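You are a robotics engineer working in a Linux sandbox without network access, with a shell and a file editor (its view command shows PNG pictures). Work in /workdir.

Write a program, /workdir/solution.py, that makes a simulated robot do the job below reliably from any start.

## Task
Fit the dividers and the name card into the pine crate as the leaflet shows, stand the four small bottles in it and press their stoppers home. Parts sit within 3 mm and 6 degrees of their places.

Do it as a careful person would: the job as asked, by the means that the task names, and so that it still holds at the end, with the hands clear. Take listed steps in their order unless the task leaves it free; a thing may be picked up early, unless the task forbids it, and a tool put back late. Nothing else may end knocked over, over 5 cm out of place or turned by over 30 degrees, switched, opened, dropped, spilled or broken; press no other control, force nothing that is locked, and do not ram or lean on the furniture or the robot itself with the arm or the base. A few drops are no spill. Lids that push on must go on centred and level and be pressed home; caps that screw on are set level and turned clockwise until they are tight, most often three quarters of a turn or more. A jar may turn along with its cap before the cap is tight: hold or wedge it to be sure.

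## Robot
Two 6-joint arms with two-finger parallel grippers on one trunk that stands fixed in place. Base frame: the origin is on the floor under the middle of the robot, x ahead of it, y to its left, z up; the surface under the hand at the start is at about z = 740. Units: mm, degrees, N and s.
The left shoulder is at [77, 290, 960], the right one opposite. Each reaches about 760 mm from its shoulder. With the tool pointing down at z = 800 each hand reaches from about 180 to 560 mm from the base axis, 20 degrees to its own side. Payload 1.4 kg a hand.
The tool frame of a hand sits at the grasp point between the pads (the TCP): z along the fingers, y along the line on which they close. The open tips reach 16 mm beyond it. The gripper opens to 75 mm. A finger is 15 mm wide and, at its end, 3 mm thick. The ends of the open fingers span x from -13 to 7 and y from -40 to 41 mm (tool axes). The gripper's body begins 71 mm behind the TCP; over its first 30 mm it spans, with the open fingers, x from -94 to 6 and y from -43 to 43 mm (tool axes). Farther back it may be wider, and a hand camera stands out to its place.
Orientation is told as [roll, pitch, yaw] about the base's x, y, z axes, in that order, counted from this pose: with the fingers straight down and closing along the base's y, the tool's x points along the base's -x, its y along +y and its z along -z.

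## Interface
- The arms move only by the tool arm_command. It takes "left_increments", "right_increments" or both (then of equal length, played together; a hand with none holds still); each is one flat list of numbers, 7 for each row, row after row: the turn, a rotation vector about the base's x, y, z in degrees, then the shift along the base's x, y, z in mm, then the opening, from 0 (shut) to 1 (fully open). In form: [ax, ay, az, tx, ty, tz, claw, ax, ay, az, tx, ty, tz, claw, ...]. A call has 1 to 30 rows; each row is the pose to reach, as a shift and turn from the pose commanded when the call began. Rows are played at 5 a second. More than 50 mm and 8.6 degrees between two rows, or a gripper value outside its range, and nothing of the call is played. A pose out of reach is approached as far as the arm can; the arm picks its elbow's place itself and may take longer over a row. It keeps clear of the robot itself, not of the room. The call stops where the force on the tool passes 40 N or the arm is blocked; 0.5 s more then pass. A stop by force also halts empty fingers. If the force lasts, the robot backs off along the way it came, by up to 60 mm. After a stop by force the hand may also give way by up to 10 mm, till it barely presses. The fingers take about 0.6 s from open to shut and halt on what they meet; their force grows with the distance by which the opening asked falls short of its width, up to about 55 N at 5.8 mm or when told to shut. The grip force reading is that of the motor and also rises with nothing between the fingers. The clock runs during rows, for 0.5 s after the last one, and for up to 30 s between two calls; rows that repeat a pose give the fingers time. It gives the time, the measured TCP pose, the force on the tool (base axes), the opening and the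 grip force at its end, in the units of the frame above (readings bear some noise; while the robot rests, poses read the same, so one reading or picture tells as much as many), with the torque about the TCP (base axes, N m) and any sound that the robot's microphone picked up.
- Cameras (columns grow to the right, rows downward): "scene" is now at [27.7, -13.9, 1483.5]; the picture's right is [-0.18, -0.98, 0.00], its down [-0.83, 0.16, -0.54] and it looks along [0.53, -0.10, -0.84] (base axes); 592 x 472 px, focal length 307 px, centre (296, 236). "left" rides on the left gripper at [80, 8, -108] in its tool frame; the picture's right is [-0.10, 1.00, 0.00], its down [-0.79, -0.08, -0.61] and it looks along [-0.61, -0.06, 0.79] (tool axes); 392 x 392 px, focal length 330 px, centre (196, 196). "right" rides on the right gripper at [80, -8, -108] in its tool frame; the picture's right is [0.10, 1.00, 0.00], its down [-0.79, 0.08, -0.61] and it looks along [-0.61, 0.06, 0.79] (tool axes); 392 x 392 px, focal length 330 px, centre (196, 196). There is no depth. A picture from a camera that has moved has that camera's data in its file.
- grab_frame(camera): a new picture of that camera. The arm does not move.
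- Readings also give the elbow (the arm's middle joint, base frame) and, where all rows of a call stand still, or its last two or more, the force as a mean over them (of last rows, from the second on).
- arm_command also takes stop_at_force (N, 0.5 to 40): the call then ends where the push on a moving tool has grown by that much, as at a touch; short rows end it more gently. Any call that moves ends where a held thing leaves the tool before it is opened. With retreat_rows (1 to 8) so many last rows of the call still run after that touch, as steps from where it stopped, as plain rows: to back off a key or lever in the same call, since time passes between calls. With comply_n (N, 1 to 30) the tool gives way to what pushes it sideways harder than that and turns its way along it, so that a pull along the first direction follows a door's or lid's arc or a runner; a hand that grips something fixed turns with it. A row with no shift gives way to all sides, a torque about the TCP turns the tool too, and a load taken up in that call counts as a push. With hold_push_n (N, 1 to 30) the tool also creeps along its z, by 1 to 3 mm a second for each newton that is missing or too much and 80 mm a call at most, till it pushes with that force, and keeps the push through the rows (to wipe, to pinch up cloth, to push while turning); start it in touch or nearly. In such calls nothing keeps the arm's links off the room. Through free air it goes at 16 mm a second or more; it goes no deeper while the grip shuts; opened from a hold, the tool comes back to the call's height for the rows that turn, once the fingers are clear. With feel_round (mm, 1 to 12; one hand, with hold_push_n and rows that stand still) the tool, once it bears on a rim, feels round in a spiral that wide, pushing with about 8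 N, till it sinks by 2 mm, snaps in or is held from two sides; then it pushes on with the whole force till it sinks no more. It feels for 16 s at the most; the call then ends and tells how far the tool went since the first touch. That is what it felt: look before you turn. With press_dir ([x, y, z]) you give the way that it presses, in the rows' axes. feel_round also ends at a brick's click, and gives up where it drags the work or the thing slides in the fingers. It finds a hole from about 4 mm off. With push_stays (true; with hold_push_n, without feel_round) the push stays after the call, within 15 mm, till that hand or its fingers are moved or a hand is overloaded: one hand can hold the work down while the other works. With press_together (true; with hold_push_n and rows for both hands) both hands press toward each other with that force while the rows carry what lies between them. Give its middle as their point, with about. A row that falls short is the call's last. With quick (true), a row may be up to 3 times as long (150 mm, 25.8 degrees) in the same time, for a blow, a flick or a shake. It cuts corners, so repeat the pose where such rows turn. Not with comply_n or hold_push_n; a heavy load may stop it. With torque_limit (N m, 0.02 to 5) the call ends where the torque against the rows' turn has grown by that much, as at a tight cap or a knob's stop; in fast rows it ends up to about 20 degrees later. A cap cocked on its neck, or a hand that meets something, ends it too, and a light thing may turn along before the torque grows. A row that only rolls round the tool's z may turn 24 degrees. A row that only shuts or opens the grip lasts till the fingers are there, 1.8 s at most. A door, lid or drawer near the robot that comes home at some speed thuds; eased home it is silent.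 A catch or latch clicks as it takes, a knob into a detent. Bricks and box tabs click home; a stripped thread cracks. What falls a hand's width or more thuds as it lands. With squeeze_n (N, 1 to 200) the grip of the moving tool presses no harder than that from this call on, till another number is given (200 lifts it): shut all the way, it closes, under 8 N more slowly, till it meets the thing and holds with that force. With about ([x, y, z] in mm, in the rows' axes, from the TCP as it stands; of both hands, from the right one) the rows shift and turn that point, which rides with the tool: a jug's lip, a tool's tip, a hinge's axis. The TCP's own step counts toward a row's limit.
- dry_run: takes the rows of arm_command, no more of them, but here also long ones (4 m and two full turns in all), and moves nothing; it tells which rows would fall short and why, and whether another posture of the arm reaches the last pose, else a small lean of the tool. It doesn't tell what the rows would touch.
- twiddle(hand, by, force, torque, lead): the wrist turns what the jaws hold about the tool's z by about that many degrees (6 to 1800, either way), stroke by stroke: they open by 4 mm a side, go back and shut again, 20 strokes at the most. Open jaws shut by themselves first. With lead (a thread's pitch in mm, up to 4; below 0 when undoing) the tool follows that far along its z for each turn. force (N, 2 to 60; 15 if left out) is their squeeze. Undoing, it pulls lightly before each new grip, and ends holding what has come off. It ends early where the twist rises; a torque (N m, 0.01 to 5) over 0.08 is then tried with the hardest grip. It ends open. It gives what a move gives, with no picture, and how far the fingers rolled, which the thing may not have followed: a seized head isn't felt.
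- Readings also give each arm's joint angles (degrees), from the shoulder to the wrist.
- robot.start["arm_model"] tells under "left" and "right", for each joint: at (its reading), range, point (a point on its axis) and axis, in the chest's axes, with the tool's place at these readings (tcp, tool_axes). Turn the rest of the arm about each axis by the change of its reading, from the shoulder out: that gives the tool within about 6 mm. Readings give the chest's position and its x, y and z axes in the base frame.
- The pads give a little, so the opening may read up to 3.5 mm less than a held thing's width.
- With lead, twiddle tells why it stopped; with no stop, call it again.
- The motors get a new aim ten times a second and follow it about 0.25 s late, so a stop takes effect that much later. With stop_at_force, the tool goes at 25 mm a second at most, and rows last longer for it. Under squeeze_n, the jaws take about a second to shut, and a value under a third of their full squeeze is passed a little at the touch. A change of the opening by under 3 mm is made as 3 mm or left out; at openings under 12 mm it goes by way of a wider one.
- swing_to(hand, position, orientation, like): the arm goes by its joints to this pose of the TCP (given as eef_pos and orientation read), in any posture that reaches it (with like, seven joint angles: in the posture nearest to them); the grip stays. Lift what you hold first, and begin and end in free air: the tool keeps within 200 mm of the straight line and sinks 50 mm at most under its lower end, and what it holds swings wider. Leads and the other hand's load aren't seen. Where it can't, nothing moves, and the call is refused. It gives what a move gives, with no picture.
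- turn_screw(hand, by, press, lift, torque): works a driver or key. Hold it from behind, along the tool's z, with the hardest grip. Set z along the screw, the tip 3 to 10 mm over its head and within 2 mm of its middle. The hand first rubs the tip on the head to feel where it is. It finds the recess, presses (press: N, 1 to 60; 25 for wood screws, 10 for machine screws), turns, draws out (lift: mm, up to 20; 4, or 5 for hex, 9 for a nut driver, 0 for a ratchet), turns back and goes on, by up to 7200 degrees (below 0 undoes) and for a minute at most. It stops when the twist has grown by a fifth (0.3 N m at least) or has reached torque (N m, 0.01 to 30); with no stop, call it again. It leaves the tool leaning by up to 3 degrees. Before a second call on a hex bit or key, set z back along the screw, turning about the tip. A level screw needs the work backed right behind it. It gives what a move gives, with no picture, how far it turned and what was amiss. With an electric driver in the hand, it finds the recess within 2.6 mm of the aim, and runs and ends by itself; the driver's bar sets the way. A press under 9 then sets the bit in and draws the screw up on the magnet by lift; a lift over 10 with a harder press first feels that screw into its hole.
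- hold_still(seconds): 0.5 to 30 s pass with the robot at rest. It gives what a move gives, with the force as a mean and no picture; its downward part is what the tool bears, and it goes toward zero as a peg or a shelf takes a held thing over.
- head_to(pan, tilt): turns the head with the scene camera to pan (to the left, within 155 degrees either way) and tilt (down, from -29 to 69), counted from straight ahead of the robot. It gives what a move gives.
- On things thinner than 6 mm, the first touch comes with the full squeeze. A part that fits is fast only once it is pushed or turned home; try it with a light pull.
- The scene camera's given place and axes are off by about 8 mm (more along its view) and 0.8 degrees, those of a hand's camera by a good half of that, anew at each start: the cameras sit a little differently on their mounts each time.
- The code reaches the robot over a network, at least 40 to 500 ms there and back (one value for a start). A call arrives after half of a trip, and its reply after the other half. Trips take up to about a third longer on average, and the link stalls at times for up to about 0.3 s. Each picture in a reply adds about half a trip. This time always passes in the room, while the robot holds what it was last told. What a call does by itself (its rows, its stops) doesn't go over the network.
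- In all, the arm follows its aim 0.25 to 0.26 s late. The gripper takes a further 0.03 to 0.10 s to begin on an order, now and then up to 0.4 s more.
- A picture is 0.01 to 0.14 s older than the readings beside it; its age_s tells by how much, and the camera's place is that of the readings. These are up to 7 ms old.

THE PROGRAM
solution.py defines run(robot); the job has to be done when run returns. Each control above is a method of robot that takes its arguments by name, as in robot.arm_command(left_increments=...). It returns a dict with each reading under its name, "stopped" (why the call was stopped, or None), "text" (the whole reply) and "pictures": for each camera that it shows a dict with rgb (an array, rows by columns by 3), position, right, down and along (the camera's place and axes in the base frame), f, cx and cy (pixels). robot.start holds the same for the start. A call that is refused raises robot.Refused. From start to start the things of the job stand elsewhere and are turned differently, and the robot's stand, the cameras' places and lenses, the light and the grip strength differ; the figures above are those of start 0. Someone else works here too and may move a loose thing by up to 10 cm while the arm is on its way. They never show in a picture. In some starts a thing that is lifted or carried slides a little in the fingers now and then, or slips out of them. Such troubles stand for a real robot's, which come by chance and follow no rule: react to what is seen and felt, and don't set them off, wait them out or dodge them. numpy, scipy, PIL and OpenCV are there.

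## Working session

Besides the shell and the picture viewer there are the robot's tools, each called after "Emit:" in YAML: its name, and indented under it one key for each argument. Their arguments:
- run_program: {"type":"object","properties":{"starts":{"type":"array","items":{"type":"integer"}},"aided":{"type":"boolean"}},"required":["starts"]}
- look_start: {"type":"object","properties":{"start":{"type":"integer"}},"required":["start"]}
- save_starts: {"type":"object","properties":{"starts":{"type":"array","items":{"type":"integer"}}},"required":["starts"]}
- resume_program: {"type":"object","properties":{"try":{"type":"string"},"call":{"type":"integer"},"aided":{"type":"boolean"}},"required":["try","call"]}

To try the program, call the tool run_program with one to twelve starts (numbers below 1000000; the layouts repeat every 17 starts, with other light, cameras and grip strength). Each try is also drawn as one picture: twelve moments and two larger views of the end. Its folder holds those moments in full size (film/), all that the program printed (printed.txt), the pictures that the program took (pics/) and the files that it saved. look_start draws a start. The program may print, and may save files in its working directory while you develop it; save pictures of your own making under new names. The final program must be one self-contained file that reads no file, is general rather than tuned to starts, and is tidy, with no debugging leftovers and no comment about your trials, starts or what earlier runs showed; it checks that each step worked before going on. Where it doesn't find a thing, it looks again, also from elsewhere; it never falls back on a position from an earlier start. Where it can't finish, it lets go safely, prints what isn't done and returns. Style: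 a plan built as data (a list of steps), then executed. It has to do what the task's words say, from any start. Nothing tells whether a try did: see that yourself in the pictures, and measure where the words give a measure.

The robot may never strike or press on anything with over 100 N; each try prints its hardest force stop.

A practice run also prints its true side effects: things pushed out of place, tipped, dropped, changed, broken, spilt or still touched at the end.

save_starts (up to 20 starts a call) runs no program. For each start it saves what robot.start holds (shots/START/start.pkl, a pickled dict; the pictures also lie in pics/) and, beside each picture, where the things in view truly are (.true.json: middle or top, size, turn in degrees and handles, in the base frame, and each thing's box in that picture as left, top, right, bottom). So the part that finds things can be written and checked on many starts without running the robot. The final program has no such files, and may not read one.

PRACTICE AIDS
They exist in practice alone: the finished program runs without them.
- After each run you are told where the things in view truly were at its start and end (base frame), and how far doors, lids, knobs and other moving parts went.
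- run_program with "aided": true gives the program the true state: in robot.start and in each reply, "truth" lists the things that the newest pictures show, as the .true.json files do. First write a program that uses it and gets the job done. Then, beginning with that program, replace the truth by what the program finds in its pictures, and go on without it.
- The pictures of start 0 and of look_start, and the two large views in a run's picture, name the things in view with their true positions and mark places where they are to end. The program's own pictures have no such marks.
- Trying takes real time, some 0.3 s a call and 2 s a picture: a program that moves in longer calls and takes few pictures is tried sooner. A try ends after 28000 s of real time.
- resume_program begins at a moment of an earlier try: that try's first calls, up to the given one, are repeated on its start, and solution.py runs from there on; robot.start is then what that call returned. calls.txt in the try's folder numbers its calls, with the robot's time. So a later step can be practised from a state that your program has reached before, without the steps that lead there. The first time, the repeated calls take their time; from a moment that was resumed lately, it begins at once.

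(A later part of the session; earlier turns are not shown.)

```bash
cd /workdir; cat src/e2_finding.py src/f_rig.py src/g_grasps.py
```

```text
# ---------------------------------------------------------------------- finding things

Find = namedtuple("Find", "pose score")
WORK_AREA = (-215, 215, -720, 480)  # in the board's frame
# Samples of a bottle's picture: height on its axis, offset across it, and the weights of pink and of pale glass
STENCIL = np.array([(z, side * r, 1 / 24, 0) for z, r in ((94, 16), (100, 16), (106, 16), (112, 14), (118, 12), (124, 10), (130, 7), (136, 5))
                    for side in (-1, 0, 1)]
                   + [(z, side * r, -1 / 20, 0) for z, r in ((95, 30), (110, 29), (125, 27), (140, 24), (170, 5)) for side in (-1, 1)]
                   + [(z, side * 9, 0, 1 / 20) for z in (172, 178, 184, 190) for side in (-1, 1)]
                   + [(z, side * 10, 1 / 80, 0) for z in (10, 30, 50, 70) for side in (-1, 1)])
STOPPER_SKIN = np.array([(r * np.cos(a), r * np.sin(a), z) for r, z in ((4, 0), (8.9, 5), (8.9, 11), (12, 19), (14.4, 25), (10, 31), (5, 31))
                         for a in np.radians(np.arange(0, 360, 36))])


def ramp(value, low, high):
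    return np.clip((value - low) / (high - low), 0, 1)


def find_board(view):
    """The board's pose, roughly: the green rectangle on the table."""
    x, y = np.meshgrid(np.arange(100, 900, 4.0), np.arange(-800, 800, 4.0))
    pixels = view.project(np.dstack([x, y, np.full(x.shape, BOARD_Z)]))
    redness, seen = view.lookup(view.tints[..., 0], pixels), view.lookup(view.free, pixels) > 0
    green = seen & (redness < np.percentile(redness[seen], [6, 50]) @ (0.6, 0.4))
    green = cv2.morphologyEx(green.astype(np.uint8), cv2.MORPH_OPEN, np.ones((3, 3)))
    _, patch, stats, _ = cv2.connectedComponentsWithStats(green)
    green = (green > 0) & (stats[patch, 4] > 0.15 * stats[1:, 4].max(initial=0))
    if green.sum() < 4000:
        raise Trouble("the work board is not in view")
    (x, y), (width, height), angle = cv2.minAreaRect(np.c_[x[green], y[green]].astype(np.float32))
    return shift(x, y, BOARD_Z) @ spin("z", (angle + 90 * (width > height) + 90) % 180 - 90)


def anchor(view):
    """Fit the board and the crate on it to a picture from the head: the board's pose and the camera's error."""
    rough = find_board(view)

    def poses(x):
        return view.pose @ motion(x[:6]), moved(rough, [0, 0, x[6], x[7], x[8], 0])

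    terms = [Term(view, BOARD, poses, []), Term(view, CRATE, poses, [])]
    spread = np.array([0.6, 0.6, 0.6, 5, 5, 9, 2, 30, 30])
    starts = [slide(terms[1], spread, 20) + 9 * depth * np.eye(9)[5] for depth in (-1.5, 0, 1.5)]
    best = max([fit(terms, spread, 18)] + [fit(terms, spread, 7, start) for start in starts], key=lambda f: sum(f.count))
    if min(best.support) < 0.65:
        raise Trouble("the crate was not found on the board")
    return poses(best.x)[1], motion(best.x[:6])


def board_tint(views, room):
    """The tint of the board in these pictures; other colours are told from it."""
    points = apply(room.board, [(x, y, 1) for x in range(-140, 141, 20) for y in range(-280, 381, 20)])
    solids = Solids(room.solids(grown=True))
    return np.median(np.concatenate([v.lookup(v.tints, v.project(points[v.shows(points, solids)])) for v in views]), 0)


def places(room, pitch, near=None, within=0.0):
    """A grid of points on the table and the board."""
    x, y = np.meshgrid(np.arange(*WORK_AREA[:2], pitch), np.arange(*WORK_AREA[2:], pitch))
    points = apply(room.board, np.c_[x.ravel(), y.ravel(), np.zeros(x.size)])
    if near is not None:
        points = points[norm(points[:, :2] - near[:2]) < within]
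    points[:, 2] = room.ground(points)
    return points


def peaks(points, scores, apart, count):
    """Indices of the best scores, no two of them closer than apart."""
    scores, found = scores.copy(), []
    while len(found) < count and scores.max(initial=0) > 0:
        found.append(np.argmax(scores))
        scores[norm(points - points[found[-1]]) < apart] = 0
    return found


def lying(shape, heading, lean=None):
    """Pose of a bottle or stopper that lies on its side, with its middle over the origin."""
    lean = lean or (90 if shape is BOTTLE else 77)
    pose = spin("z", heading) @ spin("y", lean) @ shift(z=-(BOTTLE_HEIGHT if shape is BOTTLE else STOPPER_HEIGHT) / 2)
    return shift(z=-lowest(shape, pose)) @ pose


def lowest(shape, pose):
    """Height of the lowest point of a part that is made of cylinders."""
    return min((pose @ s.pose)[2, 3] - s.half[2] * abs(pose[2, 2]) - s.half[0] * norm(pose[2, :2]) for s in shape.solids)


STOPPER_RESTS = [np.eye(4), shift(z=STOPPER_HEIGHT) @ spin("x", 180)] + [lying(STOPPER, a) for a in range(0, 360, 30)]


def find_bottles(view, tint, room, known, near=None, within=0.0):
    """Bottles in the picture other than the known things, by the pink of their filling."""
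    tints, eye = view.tints - tint, place_of(view.pose)
    classes = np.dstack([ramp(tints @ (1, 1, 0), 0.54, 0.72), ramp(norm(tints[..., :2] - (0.18, 0.07)), 0.13, 0.06)])
    solids = [s for thing in known for s in thing.solids()]
    classes[view.cover([s for thing in known if thing.shape in (BOTTLE, CARD) for s in thing.solids(grown=2)])] = 0
    classes[view.free == 0] = 0

    def scores(poses):
        axis = poses[:, None, :3, 2]
        spine = place_of(poses)[:, None] + STENCIL[:, :1] * axis
        pixels = view.project(spine + STENCIL[:, 1:2] * unit(np.cross(axis, spine - eye)))
        return (view.lookup(classes, pixels) * STENCIL[:, 2:]).sum((1, 2)) / 1.4

    standing = shift(*places(room, 3.0, near, within).T)
    fallen = shift(*places(room, 7.0, near, within + 40).T)
    fallen = fallen[view.lookup(classes[..., 0], view.project(place_of(fallen) + 25 * UP)) > 0.1]
    groups = [standing, np.concatenate([fallen @ lying(BOTTLE, heading) for heading in range(0, 360, 10)])]
    groups = [poses[view.lookup(classes[..., 0], view.project(apply(poses, [(0, 0, 112)])[:, 0])) > 0.3] for poses in groups]
    finds = []
    while len(finds) < 4:
        tried = []
        for poses, on_side in zip(groups, (False, True)):
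            spines = apply(poses, [(0, 0, 30), (0, 0, 110)])
            free = Solids(solids).distance(spines).min(1, initial=1e3) > 18
            for k in peaks(spines.reshape(-1, 6), scores(poses) * free - 0.25, 14, 4):
                pose, result = refine(view, BOTTLE, poses[k], [0.3, 0.3, 0.3 + 6 * on_side, 6, 6, 2], 6, solids)
                score = (scores(pose[None])[0] + result.support[0]) / 2 * min(1, result.count[0] / 40)
                tried.append(Find(pose, score - (0.02 if view.arm else 0.12) * on_side))
        best = max(tried, key=lambda find: find.score, default=None)
        if best is None or best.score < 0.48:
            break
        finds.append(best)
        bottle = Thing("bottle", BOTTLE, best.pose)
        solids = solids + bottle.solids()
        classes[view.cover(bottle.solids(grown=1))] = 0
    return finds


def find_stoppers(view, tint, room, known, near=None, within=0.0):
    """Stoppers in the picture other than the known things, by the dark rims of their caps."""
    solids, eye = [s for thing in known for s in thing.solids()], place_of(view.pose)
    block = Solid(room.board @ STOPPER_BLOCK.pose, STOPPER_BLOCK.half, False)
    points = places(room, 3.0, near, within) + 20 * UP
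    points = points[view.lookup(view.free, view.project(points)) > 0]
    points = points[Solids(solids + [block]).distance(points - 6 * UP) > 9]
    tints = view.tints - tint
    darkest = cv2.erode(tints[..., 2], np.ones((3, 3))) if view.arm else tints[..., 2]
    grey = ramp(norm(tints[..., :2] - (0.33, 0.17)), 0.22, 0.12)
    points = points[view.lookup(cv2.dilate(grey, np.ones((25, 25))), view.project(points)) > 0.5]
    ray = unit(points - eye)
    across = unit(np.cross(ray, UP))
    spokes = sum(f(np.radians(np.arange(0, 360, 30)))[:, None] * axis[:, None]
                 for f, axis in ((np.cos, across), (np.sin, np.cross(ray, across))))
    *inner, outer = (view.project(points[:, None] + radius * spokes) for radius in (6, 9, 11.5, 14, 21))
    depth = view.lookup(darkest, outer) - np.min([view.lookup(darkest, pixels) for pixels in inner], 0)
    contrast = ramp(depth + norm(view.lookup(tints, outer)[..., :2] - (0.33, 0.17)), 0.06, 0.3)
    scores = (contrast * np.maximum(view.lookup(grey, inner[0]), view.lookup(grey, inner[2]))).mean(1)
    finds = []
    for k in peaks(points, scores - 0.45, 10, 8 if view.arm else 30):
        tried = []
        for rest in STOPPER_RESTS[:None if view.arm else 1]:
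            cap = apply(rest, [(0, 0, 25)])[0]
            pose = shift(*(points[k] + ray[k] * (cap[2] - 20) / ray[k, 2] - cap)) @ rest
            tried.append(weigh_stopper(view, tint, pose, 7, solids))
            if tried[0].score > 0.75:
                break
        pose, score = max(tried, key=lambda find: find.score)
        if not view.arm:
            middle = view.lookup(tints, view.project(apply(pose, [(0, 0, 26)])))[0]
            score = (score + scores[k]) / 2 * ramp(middle[2], 0.3, -0.2) * ramp(norm(middle[:2] - (0.33, 0.17)), 0.5, 0.15)
        finds.append(Find(pose, score))
    kept = []
    for find in sorted(finds, key=lambda find: -find.score):
        if find.score > 0.55 and Solids(solids + [block]).distance(apply(find.pose, [(0, 0, 22)])) > 10:
            kept.append(find)
            solids = solids + Thing("stopper", STOPPER, find.pose).solids()
    return kept


def weigh_stopper(view, tint, pose, reach, screens):
    """Fit a stopper near this pose. It scores by its outline, less where cap and cork have the wrong colours."""
    on_side = 45 < lean_of(pose) < 135
    pose, result = refine(view, STOPPER, pose, [0.3 + 3 * on_side] * 2 + [0.3 + 20 * on_side, 6, 6, 2.5], reach, screens)
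    points = apply(pose, STOPPER_SKIN)
    seen = view.shows(points, Solids(screens + Thing("stopper", STOPPER, pose).solids()))
    corky = ramp(view.lookup(view.tints, view.project(points))[:, 1] - tint[1], 0.06, -0.08)
    wrong = abs(corky - (STOPPER_SKIN[:, 2] < CORK_LENGTH))[seen]
    return Find(pose, result.support[0] * min(1, result.count[0] / 30) - bool(view.arm) * wrong.sum() / max(len(wrong), 1))


# ---------------------------------------------------------------------- moving, looking

FRICTION = np.array([0.28, 0.5, 0.5, 0.42, 0.42, 0.35])  # degrees by which each joint may trail its command
FADING = np.array([2.1, -1.85, 1.6, -1.35, 1.1, -0.9, 0.7, -0.5, 0.3, 0])
PARKED = np.array([55.0, 0, -10, 80, 0, 0])
BOTTLE_WEIGHT, BOTTLE_BALANCE = 3.4, (0, 0, 70)


class Rig:
    """The robot's motions and pictures."""

    def __init__(self, robot):
        self.robot = robot
        self.arms = [Arm(side, robot.start) for side in ("left", "right")]
        self.room = Room(self.arms)
        self.head_error = np.eye(4)
        self.heard = ""

    def command(self, control, **arguments):
        try:
            reply = getattr(self.robot, control)(**arguments)
        except self.robot.Refused as refusal:
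            raise Trouble(f"{control} was refused: {refusal}")
        if "left_eef_pos" in reply:
            for arm in self.arms:
                arm.read(reply)
        self.heard += str(reply.get("heard") or "")
        return reply

    def play(self, arm, angles, **options):
        """Command the arm through these postures, one a row."""
        rows, last = [], arm.aim
        for pose in joint_frames(arm.base, np.clip(np.atleast_2d(angles), *(LIMITS + [[0.1], [-0.1]])))[6]:
            step = difference(pose, last)
            rows += list(between(last, pose, int(max(norm(step[:3]) / 8, norm(step[3:]) / 45)) + 1))
            last = pose
        for chunk in np.array_split(np.array(rows), (len(rows) - 1) // 30 + 1):
            increments = np.c_[difference(chunk, arm.aim), np.full(len(chunk), arm.claw)]
            reply = self.command("arm_command", **{arm.side + "_increments": increments.ravel().tolist()}, **options)
            arm.aim = chunk[-1]
            if reply["stopped"]:
                arm.aim, arm.goal = arm.reading, arm.angles
                raise Trouble(f"the {arm.side} arm was stopped: {reply['stopped']}")

    def lead(self, arm, angles):
        """The command at which the arm, with its load, comes to rest at these angles."""
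        return angles - arm.weight * yielding(arm, angles, apply(arm.grip, [BOTTLE_BALANCE])[0]) if arm.weight else angles

    def follow(self, arm, path, pitch=34.0):
        rows = []
        for a, b in zip(path, path[1:]):
            rows += [*along_path(a, b, pitch), b]
        self.play(arm, self.lead(arm, np.array(rows + [path[-1]])))
        arm.goal = path[-1]

    def travel(self, arm, goal):
        """Take the arm to a posture by a free way; the other arm makes room if it must."""
        other, load = self.room.other(arm), arm.held and (arm.held.shape, arm.grip)
        crowded = self.room.clearance(arm, goal, load=load)[0] < min(15, self.room.clearance(arm, goal, load=load, alone=True)[0])
        path = None if crowded else self.room.route(arm, goal)
        if path is None and not self.parked(other):
            self.park(other)
            path = self.room.route(arm, goal)
        if path is None:
            raise Trouble(f"no free way for the {arm.side} arm")
        self.follow(arm, path)

    def parked(self, arm):
        return sweep(arm.angles, PARKED * (arm.sign, 1, 1, 1, 1, 1)) < 40

    def park(self, arm):
        if not self.parked(arm):
            path = self.room.route(arm, PARKED * (arm.sign, 1, 1, 1, 1, 1))
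            if path is None:
                raise Trouble(f"no free way out for the {arm.side} arm")
            self.follow(arm, path)

    def glide(self, arm, tools, pitch=8.0, shake=0.0, calm=0.0, pivot=(0, 0, 0)):
        """Move the tool along straight lines through these poses, pitch mm a row.

        A dither frees the joints from their friction: shake is its strength on the way, and calm
        that with which it begins to fade at the end. It leaves the pivot (tool frame) nearly still.
        """
        last, rows = arm.tool(arm.goal), []
        for tool in tools:
            step = difference(tool, last)
            rows += list(between(last, tool, int(max(norm(step[3:]), 4 * norm(step[:3])) / pitch) + 1))
            last = tool
        angles = arm.solve(np.array(rows))
        if joint_room(angles).min() < -1:
            raise Trouble(f"out of the {arm.side} arm's reach")
        fading = FADING[abs(FADING) <= 2.1 * calm]
        dither = np.r_[-1.6 * shake * (-1.0) ** np.arange(len(angles))[::-1] * np.sign(fading[0] + 1e-9), fading]
        angles = np.r_[angles, [angles[-1]] * len(fading)]
        self.play(arm, self.lead(arm, angles) + np.outer(dither, quiet_dither(arm, angles[-1], pivot)))
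        arm.goal = angles[-1]

    def settle(self, arm, tool, pivot=(0, 0, 0), within=1.0, shake=0.0):
        """Bring the tool to this pose in free air, once more if it rests too far off."""
        for _ in range(2):
            self.glide(arm, [tool], shake=shake, calm=1, pivot=pivot)
            if norm(self.lag(arm, pivot)[:2]) < within:
                return

    def weigh(self, arm):
        """Correct the weight of a bottle that hangs free by how far the joints rest from their goal."""
        give = yielding(arm, arm.goal, apply(arm.grip, [BOTTLE_BALANCE])[0]) / FRICTION
        arm.weight += np.clip(0.7 * give @ ((arm.angles - arm.goal) / FRICTION) / (give @ give + 0.5), -0.8, 0.8)

    def lag(self, arm, point=(0, 0, 0)):
        """How far a point of the hand is from where it was sent."""
        return (apply(arm.tool(), [point]) - apply(arm.tool(arm.goal), [point]))[0]

    def set_fingers(self, arm, opening, rows=4):
        if arm.claw != opening / WIDEST:
            arm.claw = opening / WIDEST
            self.play(arm, [joint_angles(arm.base, arm.aim)] * rows, squeeze_n=200)

    def view(self, arm):
        """A new picture from a hand's camera."""
        picture = self.command("grab_frame", camera=arm.side)["pictures"][arm.side]
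        other = self.room.other(arm)
        view = View(picture, arm.tool() @ arm.mount, other.balls(other.angles, other.opening), arm)
        view.mask_fingers()
        return view

    def overview(self):
        """A new picture from the head's camera."""
        picture = self.command("grab_frame", camera="scene")["pictures"]["scene"]
        centres, radii = map(np.concatenate, zip(*(arm.balls(arm.angles, arm.opening) for arm in self.arms)))
        return View(picture, camera_pose(picture) @ self.head_error, (centres, radii + 8))


def yielding(arm, angles, point):
    """Degrees by which the joints give way to one newton that pulls down on a point of the hand."""
    return weight_torques(joint_frames(arm.base, angles), [(6, point, 1.0)]) / STIFFNESS


def quiet_dither(arm, angles, pivot):
    """The pattern of joint steps, each as large as its friction, that moves the pivot least."""
    patterns = np.array(list(itertools.product((1,), *[(1, -1)] * 5))) * FRICTION
    points = apply(joint_frames(arm.base, np.r_[[angles], angles + patterns])[6], [pivot])[:, 0]
    return patterns[np.argmin(norm(points[1:] - points[0]))]


# ---------------------------------------------------------------------- choosing grasps

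Grip = namedtuple("Grip", "pose width opening cost seats")  # pose: the part's in the tool frame; seats: fit for the last move
Grasp = namedtuple("Grasp", "arm grip pick place score")
STANDOFF, LIFT = 55.0, 30.0
AT_EASE = 14.0  # the score from which a grasp is taken without looking for another way


def grip_at(point, heading, tilt, pinch, *details):
    """Fingers that lean forward by tilt and meet the part's point at pinch mm beyond the TCP."""
    tool = shift(*point) @ spin("z", heading) @ spin("y", -tilt) @ FINGERS_DOWN @ shift(1.0, 0, -pinch)
    return Grip(inverse(tool), *details)


@functools.lru_cache(None)
def grips_of(shape):
    if shape is BOTTLE:
        return ([grip_at((0, 0, 179), 0, tilt, 2, 2 * COLLAR_RADIUS, 52, abs(tilt - 25) / 12, True) for tilt in range(5, 61, 5)]
                + [grip_at((0, 0, 80), 0, tilt, 4, 51, WIDEST, 6, False) for tilt in range(50, 76, 5)])
    if shape is STOPPER:
        return ([grip_at((0, 0, 25.5), 0, tilt, 8, 2 * CAP_RADIUS, 50, abs(tilt - 25) / 10, True) for tilt in range(10, 61, 5)]
                + [grip_at((0, 0, 25), 0, tilt, 8, 2 * CAP_RADIUS, 50, 4, False) for tilt in (-60, -45, -30, -15, 0, 75, 90)]
                + [grip_at((0, 0, 8), 0, side * tilt, 10, 2 * CORK_RADIUS, 44, 5, False) for side in (1, -1) for tilt in (120, 135, 150, 165)])
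    offsets, depth = ((0, 12, -12), 1) if shape is CARD else ((30, -30), 5)
    return [grip_at((0, -side * offset, shape.height - depth), 90 * side, tilt, 0, 2 * shape.solids[0].half[0], 30, abs(tilt) / 8, True)
            for side in (1, -1) for offset in offsets for tilt in (-20, -10, 0, 10, 20, 30, 40)]


def equivalents(shape, pose, loose):
    """The poses that the part may as well be taken to have, and their costs. A loose plate may be leant over a little."""
    if shape in (BOTTLE, STOPPER):
        poses = pose @ spin("z", np.arange(0, 360, 10))
        return poses, 25 * abs(poses[:, 2, 1])
    turns = [pose] if shape is CARD or loose else [pose, pose @ spin("z", 180)]
    leans = np.array([0, -3, 3, -6, 6, -9, 9] if loose else [0])
    return (np.concatenate([turn @ shift(z=7) @ spin("y", leans) @ shift(z=-7) for turn in turns]),
            np.tile(1.5 * abs(leans), len(turns)))


def rate_grips(room, thing, pose, rise, loose):
    """For each arm and grip: how well it takes the part from, or brings it to, this pose, and at which equivalent pose."""
    grips = grips_of(thing.shape)
    poses, costs = equivalents(thing.shape, pose, loose)
    scores, best = np.full((2, len(grips)), -np.inf), np.zeros((2, len(grips), 4, 4))
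    for (i, arm), (k, grip) in itertools.product(enumerate(room.arms), enumerate(grips)):
        tools = poses @ inverse(grip.pose)
        steep = tools[:, 2, 2] < -0.3
        if not steep.any() or thing.shape is BOTTLE and grip.seats and lean_of(pose) > 45:
            continue
        tools = tools[steep]
        angles = arm.solve(np.stack([tools, tools @ shift(z=-STANDOFF), shift(z=rise) @ tools], 1))
        room_left = joint_room(angles).min(1)
        stretch = np.maximum(-45 - angles[:, 0, 2], 0)
        ease = 1.5 * np.minimum(room_left, 8) - costs[steep] - abs(angles[:, 0, 4:]).sum(1) / 40 - stretch / 5
        tried = [n for n in np.argsort(-np.nan_to_num(ease, nan=-1e3))[:14] if room_left[n] > 2]
        if tried:
            gaps = room.clearance(arm, angles[tried].reshape(-1, 6), grip.opening, [thing], alone=True).reshape(-1, 3).min(1)
            rating = np.where(gaps > 1.5, ease[tried] + 4 * np.sqrt(gaps.clip(0, 25)), -np.inf)
            scores[i, k], best[i, k] = rating.max() - grip.cost, poses[steep][tried[np.argmax(rating)]]
    return scores, best


def best_grasp(room, thing, source, target, seating):
    """The best arm and grip among those rated for both ends."""
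    grips = grips_of(thing.shape)
    both = np.minimum(source[0], target[0]) + 0.3 * np.maximum(source[0], target[0])
    both[:, [seating and not grip.seats for grip in grips]] = -np.inf
    i, k = np.unravel_index(np.argmax(both), both.shape)
    return Grasp(room.arms[i], grips[k], source[1][i, k], target[1][i, k], both[i, k])


def free_spots(room, thing, count):
    """Places on the board with room around them."""
    points = places(room, 15.0)
    local = apply(inverse(room.board), points)
    points = points[(abs(local[:, :2]) < BOARD_SOLID.half[:2] - 35).all(1) & (local[:, 1] < -150 - 40 * (thing.shape is BOTTLE))]
    block = Solid(room.board @ STOPPER_BLOCK.pose, STOPPER_BLOCK.half, False)
    gaps = Solids(room.solids([thing]) + [block]).distance(points + 15 * UP)
    return points[peaks(points, np.where(gaps > 42, gaps.clip(0, 90) - abs(points[:, 1]) / 30, 0), 55, count)]


def plan_relay(room, thing, target):
    """The best grasp that brings a part to a free spot from which it gets to its rated target, if it has one."""
    source = rate_grips(room, thing, thing.pose, LIFT, True)
    rests = [shift(*spot) for spot in free_spots(room, thing, 8)]
    if thing.shape is STOPPER and lean_of(thing.pose) > 45:
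        rests += [spot @ shift(z=2) @ lying(STOPPER, heading, 95) for spot in rests[:4] for heading in range(0, 360, 30)]
    grasps = []
    for rest in rests:
        rated = rate_grips(room, thing, rest, LIFT, False)
        grasp = best_grasp(room, thing, source, rated, False)
        if target and np.isfinite(grasp.score):
            if lean_of(rest) > 45:
                rated = rate_grips(room, thing, at_rest(room, thing.shape, rest), LIFT, True)
            onward = best_grasp(room, thing, rated, target, True).score
            grasp = grasp._replace(score=min(grasp.score, max(onward, -20 - lean_of(rest) / 10)))
        grasps.append(grasp)
    return max(grasps, key=lambda grasp: grasp.score, default=Grasp(*[None] * 4, -np.inf))


def at_rest(room, shape, pose):
    """How a bottle or stopper that is let go in this pose comes to stand or lie."""
    upright = lean_of(pose) < 30
    point = apply(pose, [(0, 0, 0 if upright else shape.height / 2)])
    place = shift(*point[0, :2], room.ground(point)[0])
    return place if upright else place @ lying(shape, np.degrees(np.arctan2(pose[1, 2], pose[0, 2])))
```

```bash
cd /workdir; cat src/h_survey.py src/j_plan.py
```

```text
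# ------------------------------------------------------------- calibrating and measuring

HEAD_POSES = [(-2, 58), (-10, 55), (6, 61)]
HAND_PLAY, HEAD_PLAY = np.repeat([0.5, 3.0], 3), np.repeat([0.05, 1.0], 3)
RIM_POINTS = np.array([(x, y, RIM_Z + 1) for x in (-60, 0, 60) for y in (-70, 0, 70)])
NAMES = {BOTTLE: "bottle", STOPPER: "stopper"}


class Surveyor(Rig):
    """Finds the things, calibrates the arms, and measures where a part is."""

    def __init__(self, robot):
        super().__init__(robot)
        self.crate, self.beginnings = None, 0

    def calibrated(self):
        return all(arm.tint is not None for arm in self.arms)

    def start(self):
        """Clear the view, map the table and calibrate both hands."""
        for arm in self.arms:
            if not self.beginnings:
                parked = PARKED * (arm.sign, 1, 1, 1, 1, 1)
                self.follow(arm, [arm.angles, np.r_[arm.angles[0], parked[1:]], parked])
        pan, tilt = HEAD_POSES[self.beginnings % len(HEAD_POSES)]
        self.beginnings += 1
        self.command("head_to", pan=pan, tilt=tilt)
        self.head_error = np.eye(4)
        self.room.board, self.head_error = anchor(self.overview())
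        self.crate = Thing("crate", CRATE, self.room.board)
        self.room.things = [self.crate] + [Thing(name, shape, self.room.board @ shift(*spot)) for name, shape, spot in RACKS]
        self.survey(self.overview(), BOTTLE, STOPPER)
        for arm in self.arms:
            self.calibrate(arm)
            self.park(arm)

    def calibrate(self, arm):
        """Look at the crate from several postures, and fit the camera's mount and the arm's errors."""
        arm.mount, arm.sightings, views = fit_mount(arm.rated_mount, [self.view(arm)]), [], []
        while len(views) < 7 and (len(views) < 4 or len(arm.sightings) < 4):
            postures, shown = self.room.viewpoints(arm, apply(self.crate.pose, RIM_POINTS), (230, 340), [self.crate])
            if (shown > 0.7).sum() < 10:
                postures, shown = self.room.viewpoints(arm, apply(self.crate.pose, RIM_POINTS), (320, 450), [self.crate])
            postures = postures[shown >= min(0.75, shown.max(initial=0) - 0.1)]
            if not len(postures):
                break
            novelty = norm(postures[:, None] - [view.angles for view in views]).clip(0, 70).min(1) if views else 0
            self.travel(arm, postures[np.argmax(novelty - 0.02 * sweep(postures, arm.angles))])
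            views.append(self.view(arm))
            arm.mount = fit_mount(arm.rated_mount, views)
            for _ in range(2):
                sightings = [self.sight(view, wide=len(arm.sightings) < 2) for view in views]
                best = max(support for support, _ in sightings)
                arm.sightings = [sighting for support, sighting in sightings if support > max(0.62, best - 0.14)]
                if arm.sightings:
                    arm.calibrate()
        say('cal', arm.side, np.array([s for s, _ in sightings]))
        if len(arm.sightings) < 2:
            raise Trouble(f"the {arm.side} hand's camera could not make out the crate")
        for view in views:
            view.pose = arm.tool(view.angles) @ arm.mount
        arm.tint = board_tint(views, self.room)

    def sight(self, view, wide):
        """The camera's pose by the crate in its picture, with the support for it."""
        view.mask_fingers()
        camera = view.arm.tool(view.angles) @ view.arm.mount
        spread = np.repeat([2.5, 12], 3) * (1 if wide else 0.5)
        term = Term(view, CRATE, lambda x: (moved(camera, x), self.crate.pose), self.room.solids([self.crate]))
        best = max(fit([term], spread, 10, slide(term, spread, 70 if wide else 40)), fit([term], spread, 20 if wide else 10),
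                   fit([term], spread, 4), key=lambda f: f.count[0])
        weight = np.linalg.cholesky(np.linalg.inv(best.covariance + np.diag(np.repeat([0.2, 0.7], 3) ** 2))).T
        return best.support[0] * (best.count[0] > 70), (view.angles, moved(camera, best.x), weight)

    def all_of(self, shape):
        return [thing for thing in self.room.things if thing.shape is shape]

    def loose(self, shape):
        return [thing for thing in self.all_of(shape) if not thing.seat and all(arm.held is not thing for arm in self.arms)]

    def survey(self, view, *shapes):
        """Bring the loose bottles or stoppers up to date with a picture. Gives the places of doubtful finds."""
        SAVE("survey", self, view, shapes)
        room, doubtful = self.room, []
        tint = view.arm.tint if view.arm else board_tint([view], room)
        for shape in shapes:
            unconfirmed = self.loose(shape)
            known = [thing for thing in room.things if thing not in unconfirmed and (shape is STOPPER or thing.shape is not STOPPER)]
            finds = (find_bottles if shape is BOTTLE else find_stoppers)(view, tint, room, known)
            sure = 0 if shape is BOTTLE else 0.7 if view.arm else 0.85
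            seen = [Thing(NAMES[shape], shape, find.pose, 6) for find in finds if find.score > sure]
            doubtful += [place_of(find.pose) for find in finds if find.score <= sure]
            say('survey', view.arm and view.arm.side, [(np.round(place_of(f.pose)), round(lean_of(f.pose)), round(f.score, 2)) for f in finds])
            for new in sorted(seen, key=lambda new: min((norm(new.middle - old.middle) for old in unconfirmed), default=0)):
                old = min(unconfirmed, key=lambda old: norm(new.middle - old.middle), default=None)
                apart, complete = norm(new.middle - old.middle) if old else np.inf, len(self.all_of(shape)) == 4
                if apart < (130 if complete else 25):
                    unconfirmed.remove(old)
                    if apart > 10 or view.arm:
                        old.pose, old.doubt = new.pose, new.doubt
                        say('updated', old.name, round(apart))
                elif not complete:
                    room.things.append(new)
        return doubtful

    def search(self, shape):
        """Look for missing bottles or stoppers: with the head, then with the hands, first where the head is unsure or blind."""
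        for arm in self.arms:
            self.park(arm)
        view = self.overview()
        doubtful = self.survey(view, shape)
        points = places(self.room, 25.0) + 20 * UP
        chances = np.where(view.shows(points, Solids(self.room.solids())), 1.0, 5.0)
        chances *= (Solids(self.room.solids()).distance(points) > 12) * np.where(points[:, 1] < self.room.board[1, 3] + 100, 1, 0.1)
        for place in doubtful:
            chances[np.argmin(norm(points - place))] += 100
        near = norm(points[:, None] - points) < 75
        for _ in range(12):
            if len(self.all_of(shape)) == 4:
                return
            patch = near[np.argmax(near @ chances)] & (chances > 0)
            target = points[patch][np.argsort(-chances[patch])[:3 if chances[patch].max() > 50 else 20]]
            for arm in sorted(self.arms, key=lambda arm: norm(target.mean(0) - place_of(arm.base))):
                if self.look_at(arm, target, (220, 330), elevation=60):
                    view = self.view(arm)
                    self.survey(view, shape)
                    chances[view.shows(points, Solids(self.room.solids(grown=True))) & (norm(points - place_of(view.pose)) < 380)] *= 0.05
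                    break
            chances[patch] *= 0.3

    def look_at(self, arm, points, distances, without=(), eyes=(), elevation=38):
        """Bring a hand's camera to where it sees these points, from another side than these eyes. Tells whether it could."""
        middle, choices = points.mean(0), []
        for limits in (distances, (distances[1], 450)):
            postures, shown = self.room.viewpoints(arm, points, limits, without)
            rays = place_of(arm.tool(postures) @ arm.mount) - middle
            crossing = np.min([norm(np.cross(unit(rays), unit(eye - middle))) for eye in eyes], 0) if len(eyes) else 0
            slant = abs(np.degrees(np.arcsin(unit(rays)[:, 2])) - elevation)
            ratings = 4 * shown + crossing - slant / 50 - norm(rays) / 300 - sweep(postures, arm.angles) / 2000
            choices += list(zip(ratings, shown, postures))
            if shown.max(initial=0) > 0.8:
                break
        for _, shown, posture in sorted(choices, key=lambda choice: -choice[0])[:4]:
            path = self.room.route(arm, posture) if shown > 0.3 else None
            if path is not None:
                say('look', arm.side, len(choices), round(shown, 2), (place_of(arm.tool(posture) @ arm.mount) - middle).round())
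                self.set_fingers(arm, WIDEST)
                self.follow(arm, path)
                arm.nudge = np.eye(4)
                return True
        return False

    def gauge(self, views, subjects, reach, by_crate=True, steady=False):
        """Fit things (each with its spread) to pictures and adopt the result. Tells whether the first was made out.

        By the crate, the cameras' poses are fitted too; else the things are placed as the one hand sees them.
        Steady: the last result is changed only a little, unless the pictures clearly ask for more.
        """
        SAVE("gauge", self, views, subjects, reach, by_crate, steady)
        spreads = {**{view: HAND_PLAY if view.arm else HEAD_PLAY for view in views if by_crate}, **subjects}
        keys, spread = list(spreads), np.concatenate(list(spreads.values()))
        mounts = {view: view.arm.tool(view.angles) if view.arm else view.pose for view in views}
        latest = {view.arm: view for view in views if view.arm}
        holders = {arm.held: arm for arm in self.arms}
        tools = {arm: arm.tool() for arm in self.arms}

        def share(key, x):
            return x.reshape(-1, 6)[keys.index(key)] if key in spreads else np.zeros(6)

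        def camera(view, x):
            return moved(mounts[view], share(view, x)) @ (view.arm.mount if view.arm else np.eye(4))

        def pose(thing, x):
            arm = holders.get(thing)
            if arm:
                return moved(tools[arm], share(latest.get(arm), x)) @ motion(share(thing, x)) @ arm.grip
            return moved(thing.pose, share(thing, x))

        def term(view, thing):
            screens = [s for other in self.room.things if other is not thing for s in other.solids(pose(other, 0 * spread))]
            return Term(view, thing.shape, lambda x: (camera(view, x), pose(thing, x)), screens + self.room.fixtures())

        shown = list(subjects) + [self.crate] * by_crate
        terms = [term(view, thing) for thing in shown for view in views]
        result = max(fit(terms, spread, reach / 2), fit(terms, spread, 1.6, snap(terms, spread, reach)), key=lambda f: sum(f.count))
        if steady:
            calm = fit(terms, spread / 4, 1.6)
            result = calm if sum(calm.count[:len(views)]) > 0.9 * sum(result.count[:len(views)]) else result
        counts = np.reshape(result.count, (len(shown), -1))
        supports = counts.sum(1) / (counts / np.reshape(result.support, counts.shape).clip(0.01)).sum(1).clip(30)
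        say('gauge', [t.name for t in shown], 'calm' * (steady and result is calm), 'n', counts.tolist(), 'sup', supports, 'x', result.x.reshape(-1, 6).round(1).tolist())
        DEBUG(views, [(t.shape, t.poses(result.x), t.screens, t.view) for t in terms])
        if supports[0] < 0.45:
            return False
        for thing, support in zip(subjects, supports):
            if support >= 0.45:
                thing.pose = pose(thing, result.x)
                if thing in holders:
                    holders[thing].grip = motion(share(thing, result.x)) @ holders[thing].grip
        for arm, view in latest.items():
            arm.nudge = about(place_of(mounts[view]), share(view, result.x)) @ arm.nudge
        return True


def fit_mount(mount, views):
    """The camera's pose on its hand, by the fingers in its pictures."""
    terms = []
    for view in views:
        bare = View(view.picture, np.eye(4))
        bare.free[int(0.78 * len(bare.free)):] = 0
        terms.append(Term(bare, Fingers(view.opening), lambda x: (moved(mount, x), np.eye(4)), []))
    spread = np.array([0.25, 0.25, 0.25, 4.2, 2.6, 4.8])
    fits = [fit(terms, spread, 3), fit(terms, spread, 10), fit(terms, spread, 5, slide(terms[-1], spread, 30))]
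    return moved(mount, max(fits, key=lambda f: sum(f.support)).x)


# ------------------------------------------------------------------------------ the plan

Step = namedtuple("Step", "title action check seats tries", defaults=((), 5))
CELLS = [("back left", (1, 1)), ("back right", (1, -1)), ("front left", (-1, 1)), ("front right", (-1, -1))]


def way_down(*edges, rest=-1.0):
    """Legs that lead straight down past edges at these heights."""
    return [Leg(AIM, (0, 0, edges[0] + 5)), *[Leg(PASS, (0, 0, edge - 8)) for edge in edges], Leg(LAND, (0, 0, rest))]


def way_into_cell(outward):
    """A bottle keeps off the divider until it is past its top, and then off the crate's wall."""
    wide, narrow, rim = 2.0 * outward, -0.5 * outward, RIM_Z - FLOOR_Z
    return [Leg(AIM, (wide, 0, DIVIDER_HEIGHT + 5)), Leg(PASS, (wide, 0, DIVIDER_HEIGHT - 7)), Leg(PASS, (narrow, 0, rim + 4)),
            Leg(PASS, (narrow, 0, rim - 9)), Leg(AIM, (0, 0, 6)), Leg(LAND, (0, 0, -2))]


def plan():
    """The job, in the order of the leaflet."""
    rim = RIM_Z - FLOOR_Z
    plates = [Seat("long divider", LONG_DIVIDER, shift(z=FLOOR_Z), way_down(rim)),
              Seat("short divider", SHORT_DIVIDER, shift(z=FLOOR_Z) @ spin("z", 90), way_down(DIVIDER_HEIGHT, rim, DIVIDER_HEIGHT / 2)),
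              Seat("name card", CARD, shift(POCKET_X, 0, POCKET_FLOOR_Z), way_down(POCKET_TOP_Z - POCKET_FLOOR_Z))]
    bottles = [Seat(f"{name} bottle", BOTTLE, shift(*np.multiply(signs, CELL), FLOOR_Z), way_into_cell(signs[0])) for name, signs in CELLS]
    stoppers = [Seat(f"stopper of the {bottle.name}", STOPPER, bottle.pose @ shift(z=BOTTLE_HEIGHT - CORK_LENGTH), way_down(CORK_LENGTH, rest=4))
                for bottle in bottles]
    steps = [Step("map the table and calibrate the hands", Job.start, Job.calibrated)]
    steps += [Step(f"fit the {seat.name}", Job.fit_part, Job.fitted, (seat,)) for seat in plates]
    steps += [Step("have all stoppers within reach", Job.free_stoppers, Job.stoppers_at_hand, tries=2)]
    steps += [Step(f"stand the {seat.name} in the crate", Job.fit_part, Job.fitted, (seat,), 7) for seat in bottles]
    for seat in stoppers:
        steps += [Step(f"put in the {seat.name}", Job.fit_part, Job.fitted, (seat,)),
                  Step(f"press home the {seat.name}", Job.press, Job.pressed, (seat,))]
    return steps + [Step("clear the hands", Job.clear, Job.cleared)]


def execute(job, steps):
    """Work on the first step whose check fails. One that has used up its tries ends the job, unless its part is in."""
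    tries, troubled = Counter(), False

    def passed(step):
        return step.check(job, *step.seats) or (tries[step.title] >= step.tries and job.calibrated() and all(map(job.occupant, step.seats)))

    while True:
        step = next(itertools.filterfalse(passed, steps), None)
        if step is None or tries[step.title] >= step.tries:
            return
        SAVE("step", job)
        say("=====", step.title)
        tries[step.title] += 1
        try:
            if troubled:
                job.recover()
            troubled = False
            step.action(job, *step.seats)
        except Trouble as trouble:
            print(f"Trouble in '{step.title}': {trouble}")
            say("TROUBLE", trouble)
            troubled = True


def finish(job, steps):
    """Leave the hands empty and clear, and tell what is not done."""
    try:
        if not job.cleared():
            job.recover()
    except Trouble as trouble:
        print(f"The hands could not be cleared: {trouble}")
    undone = [step.title for step in steps if not (job.calibrated() and step.check(job, *step.seats))]
    print("Not done: " + "; ".join(undone) if undone else "The crate is complete.")


def run(robot):
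    job, steps = Job(robot), plan()
    execute(job, steps)
    finish(job, steps)
```

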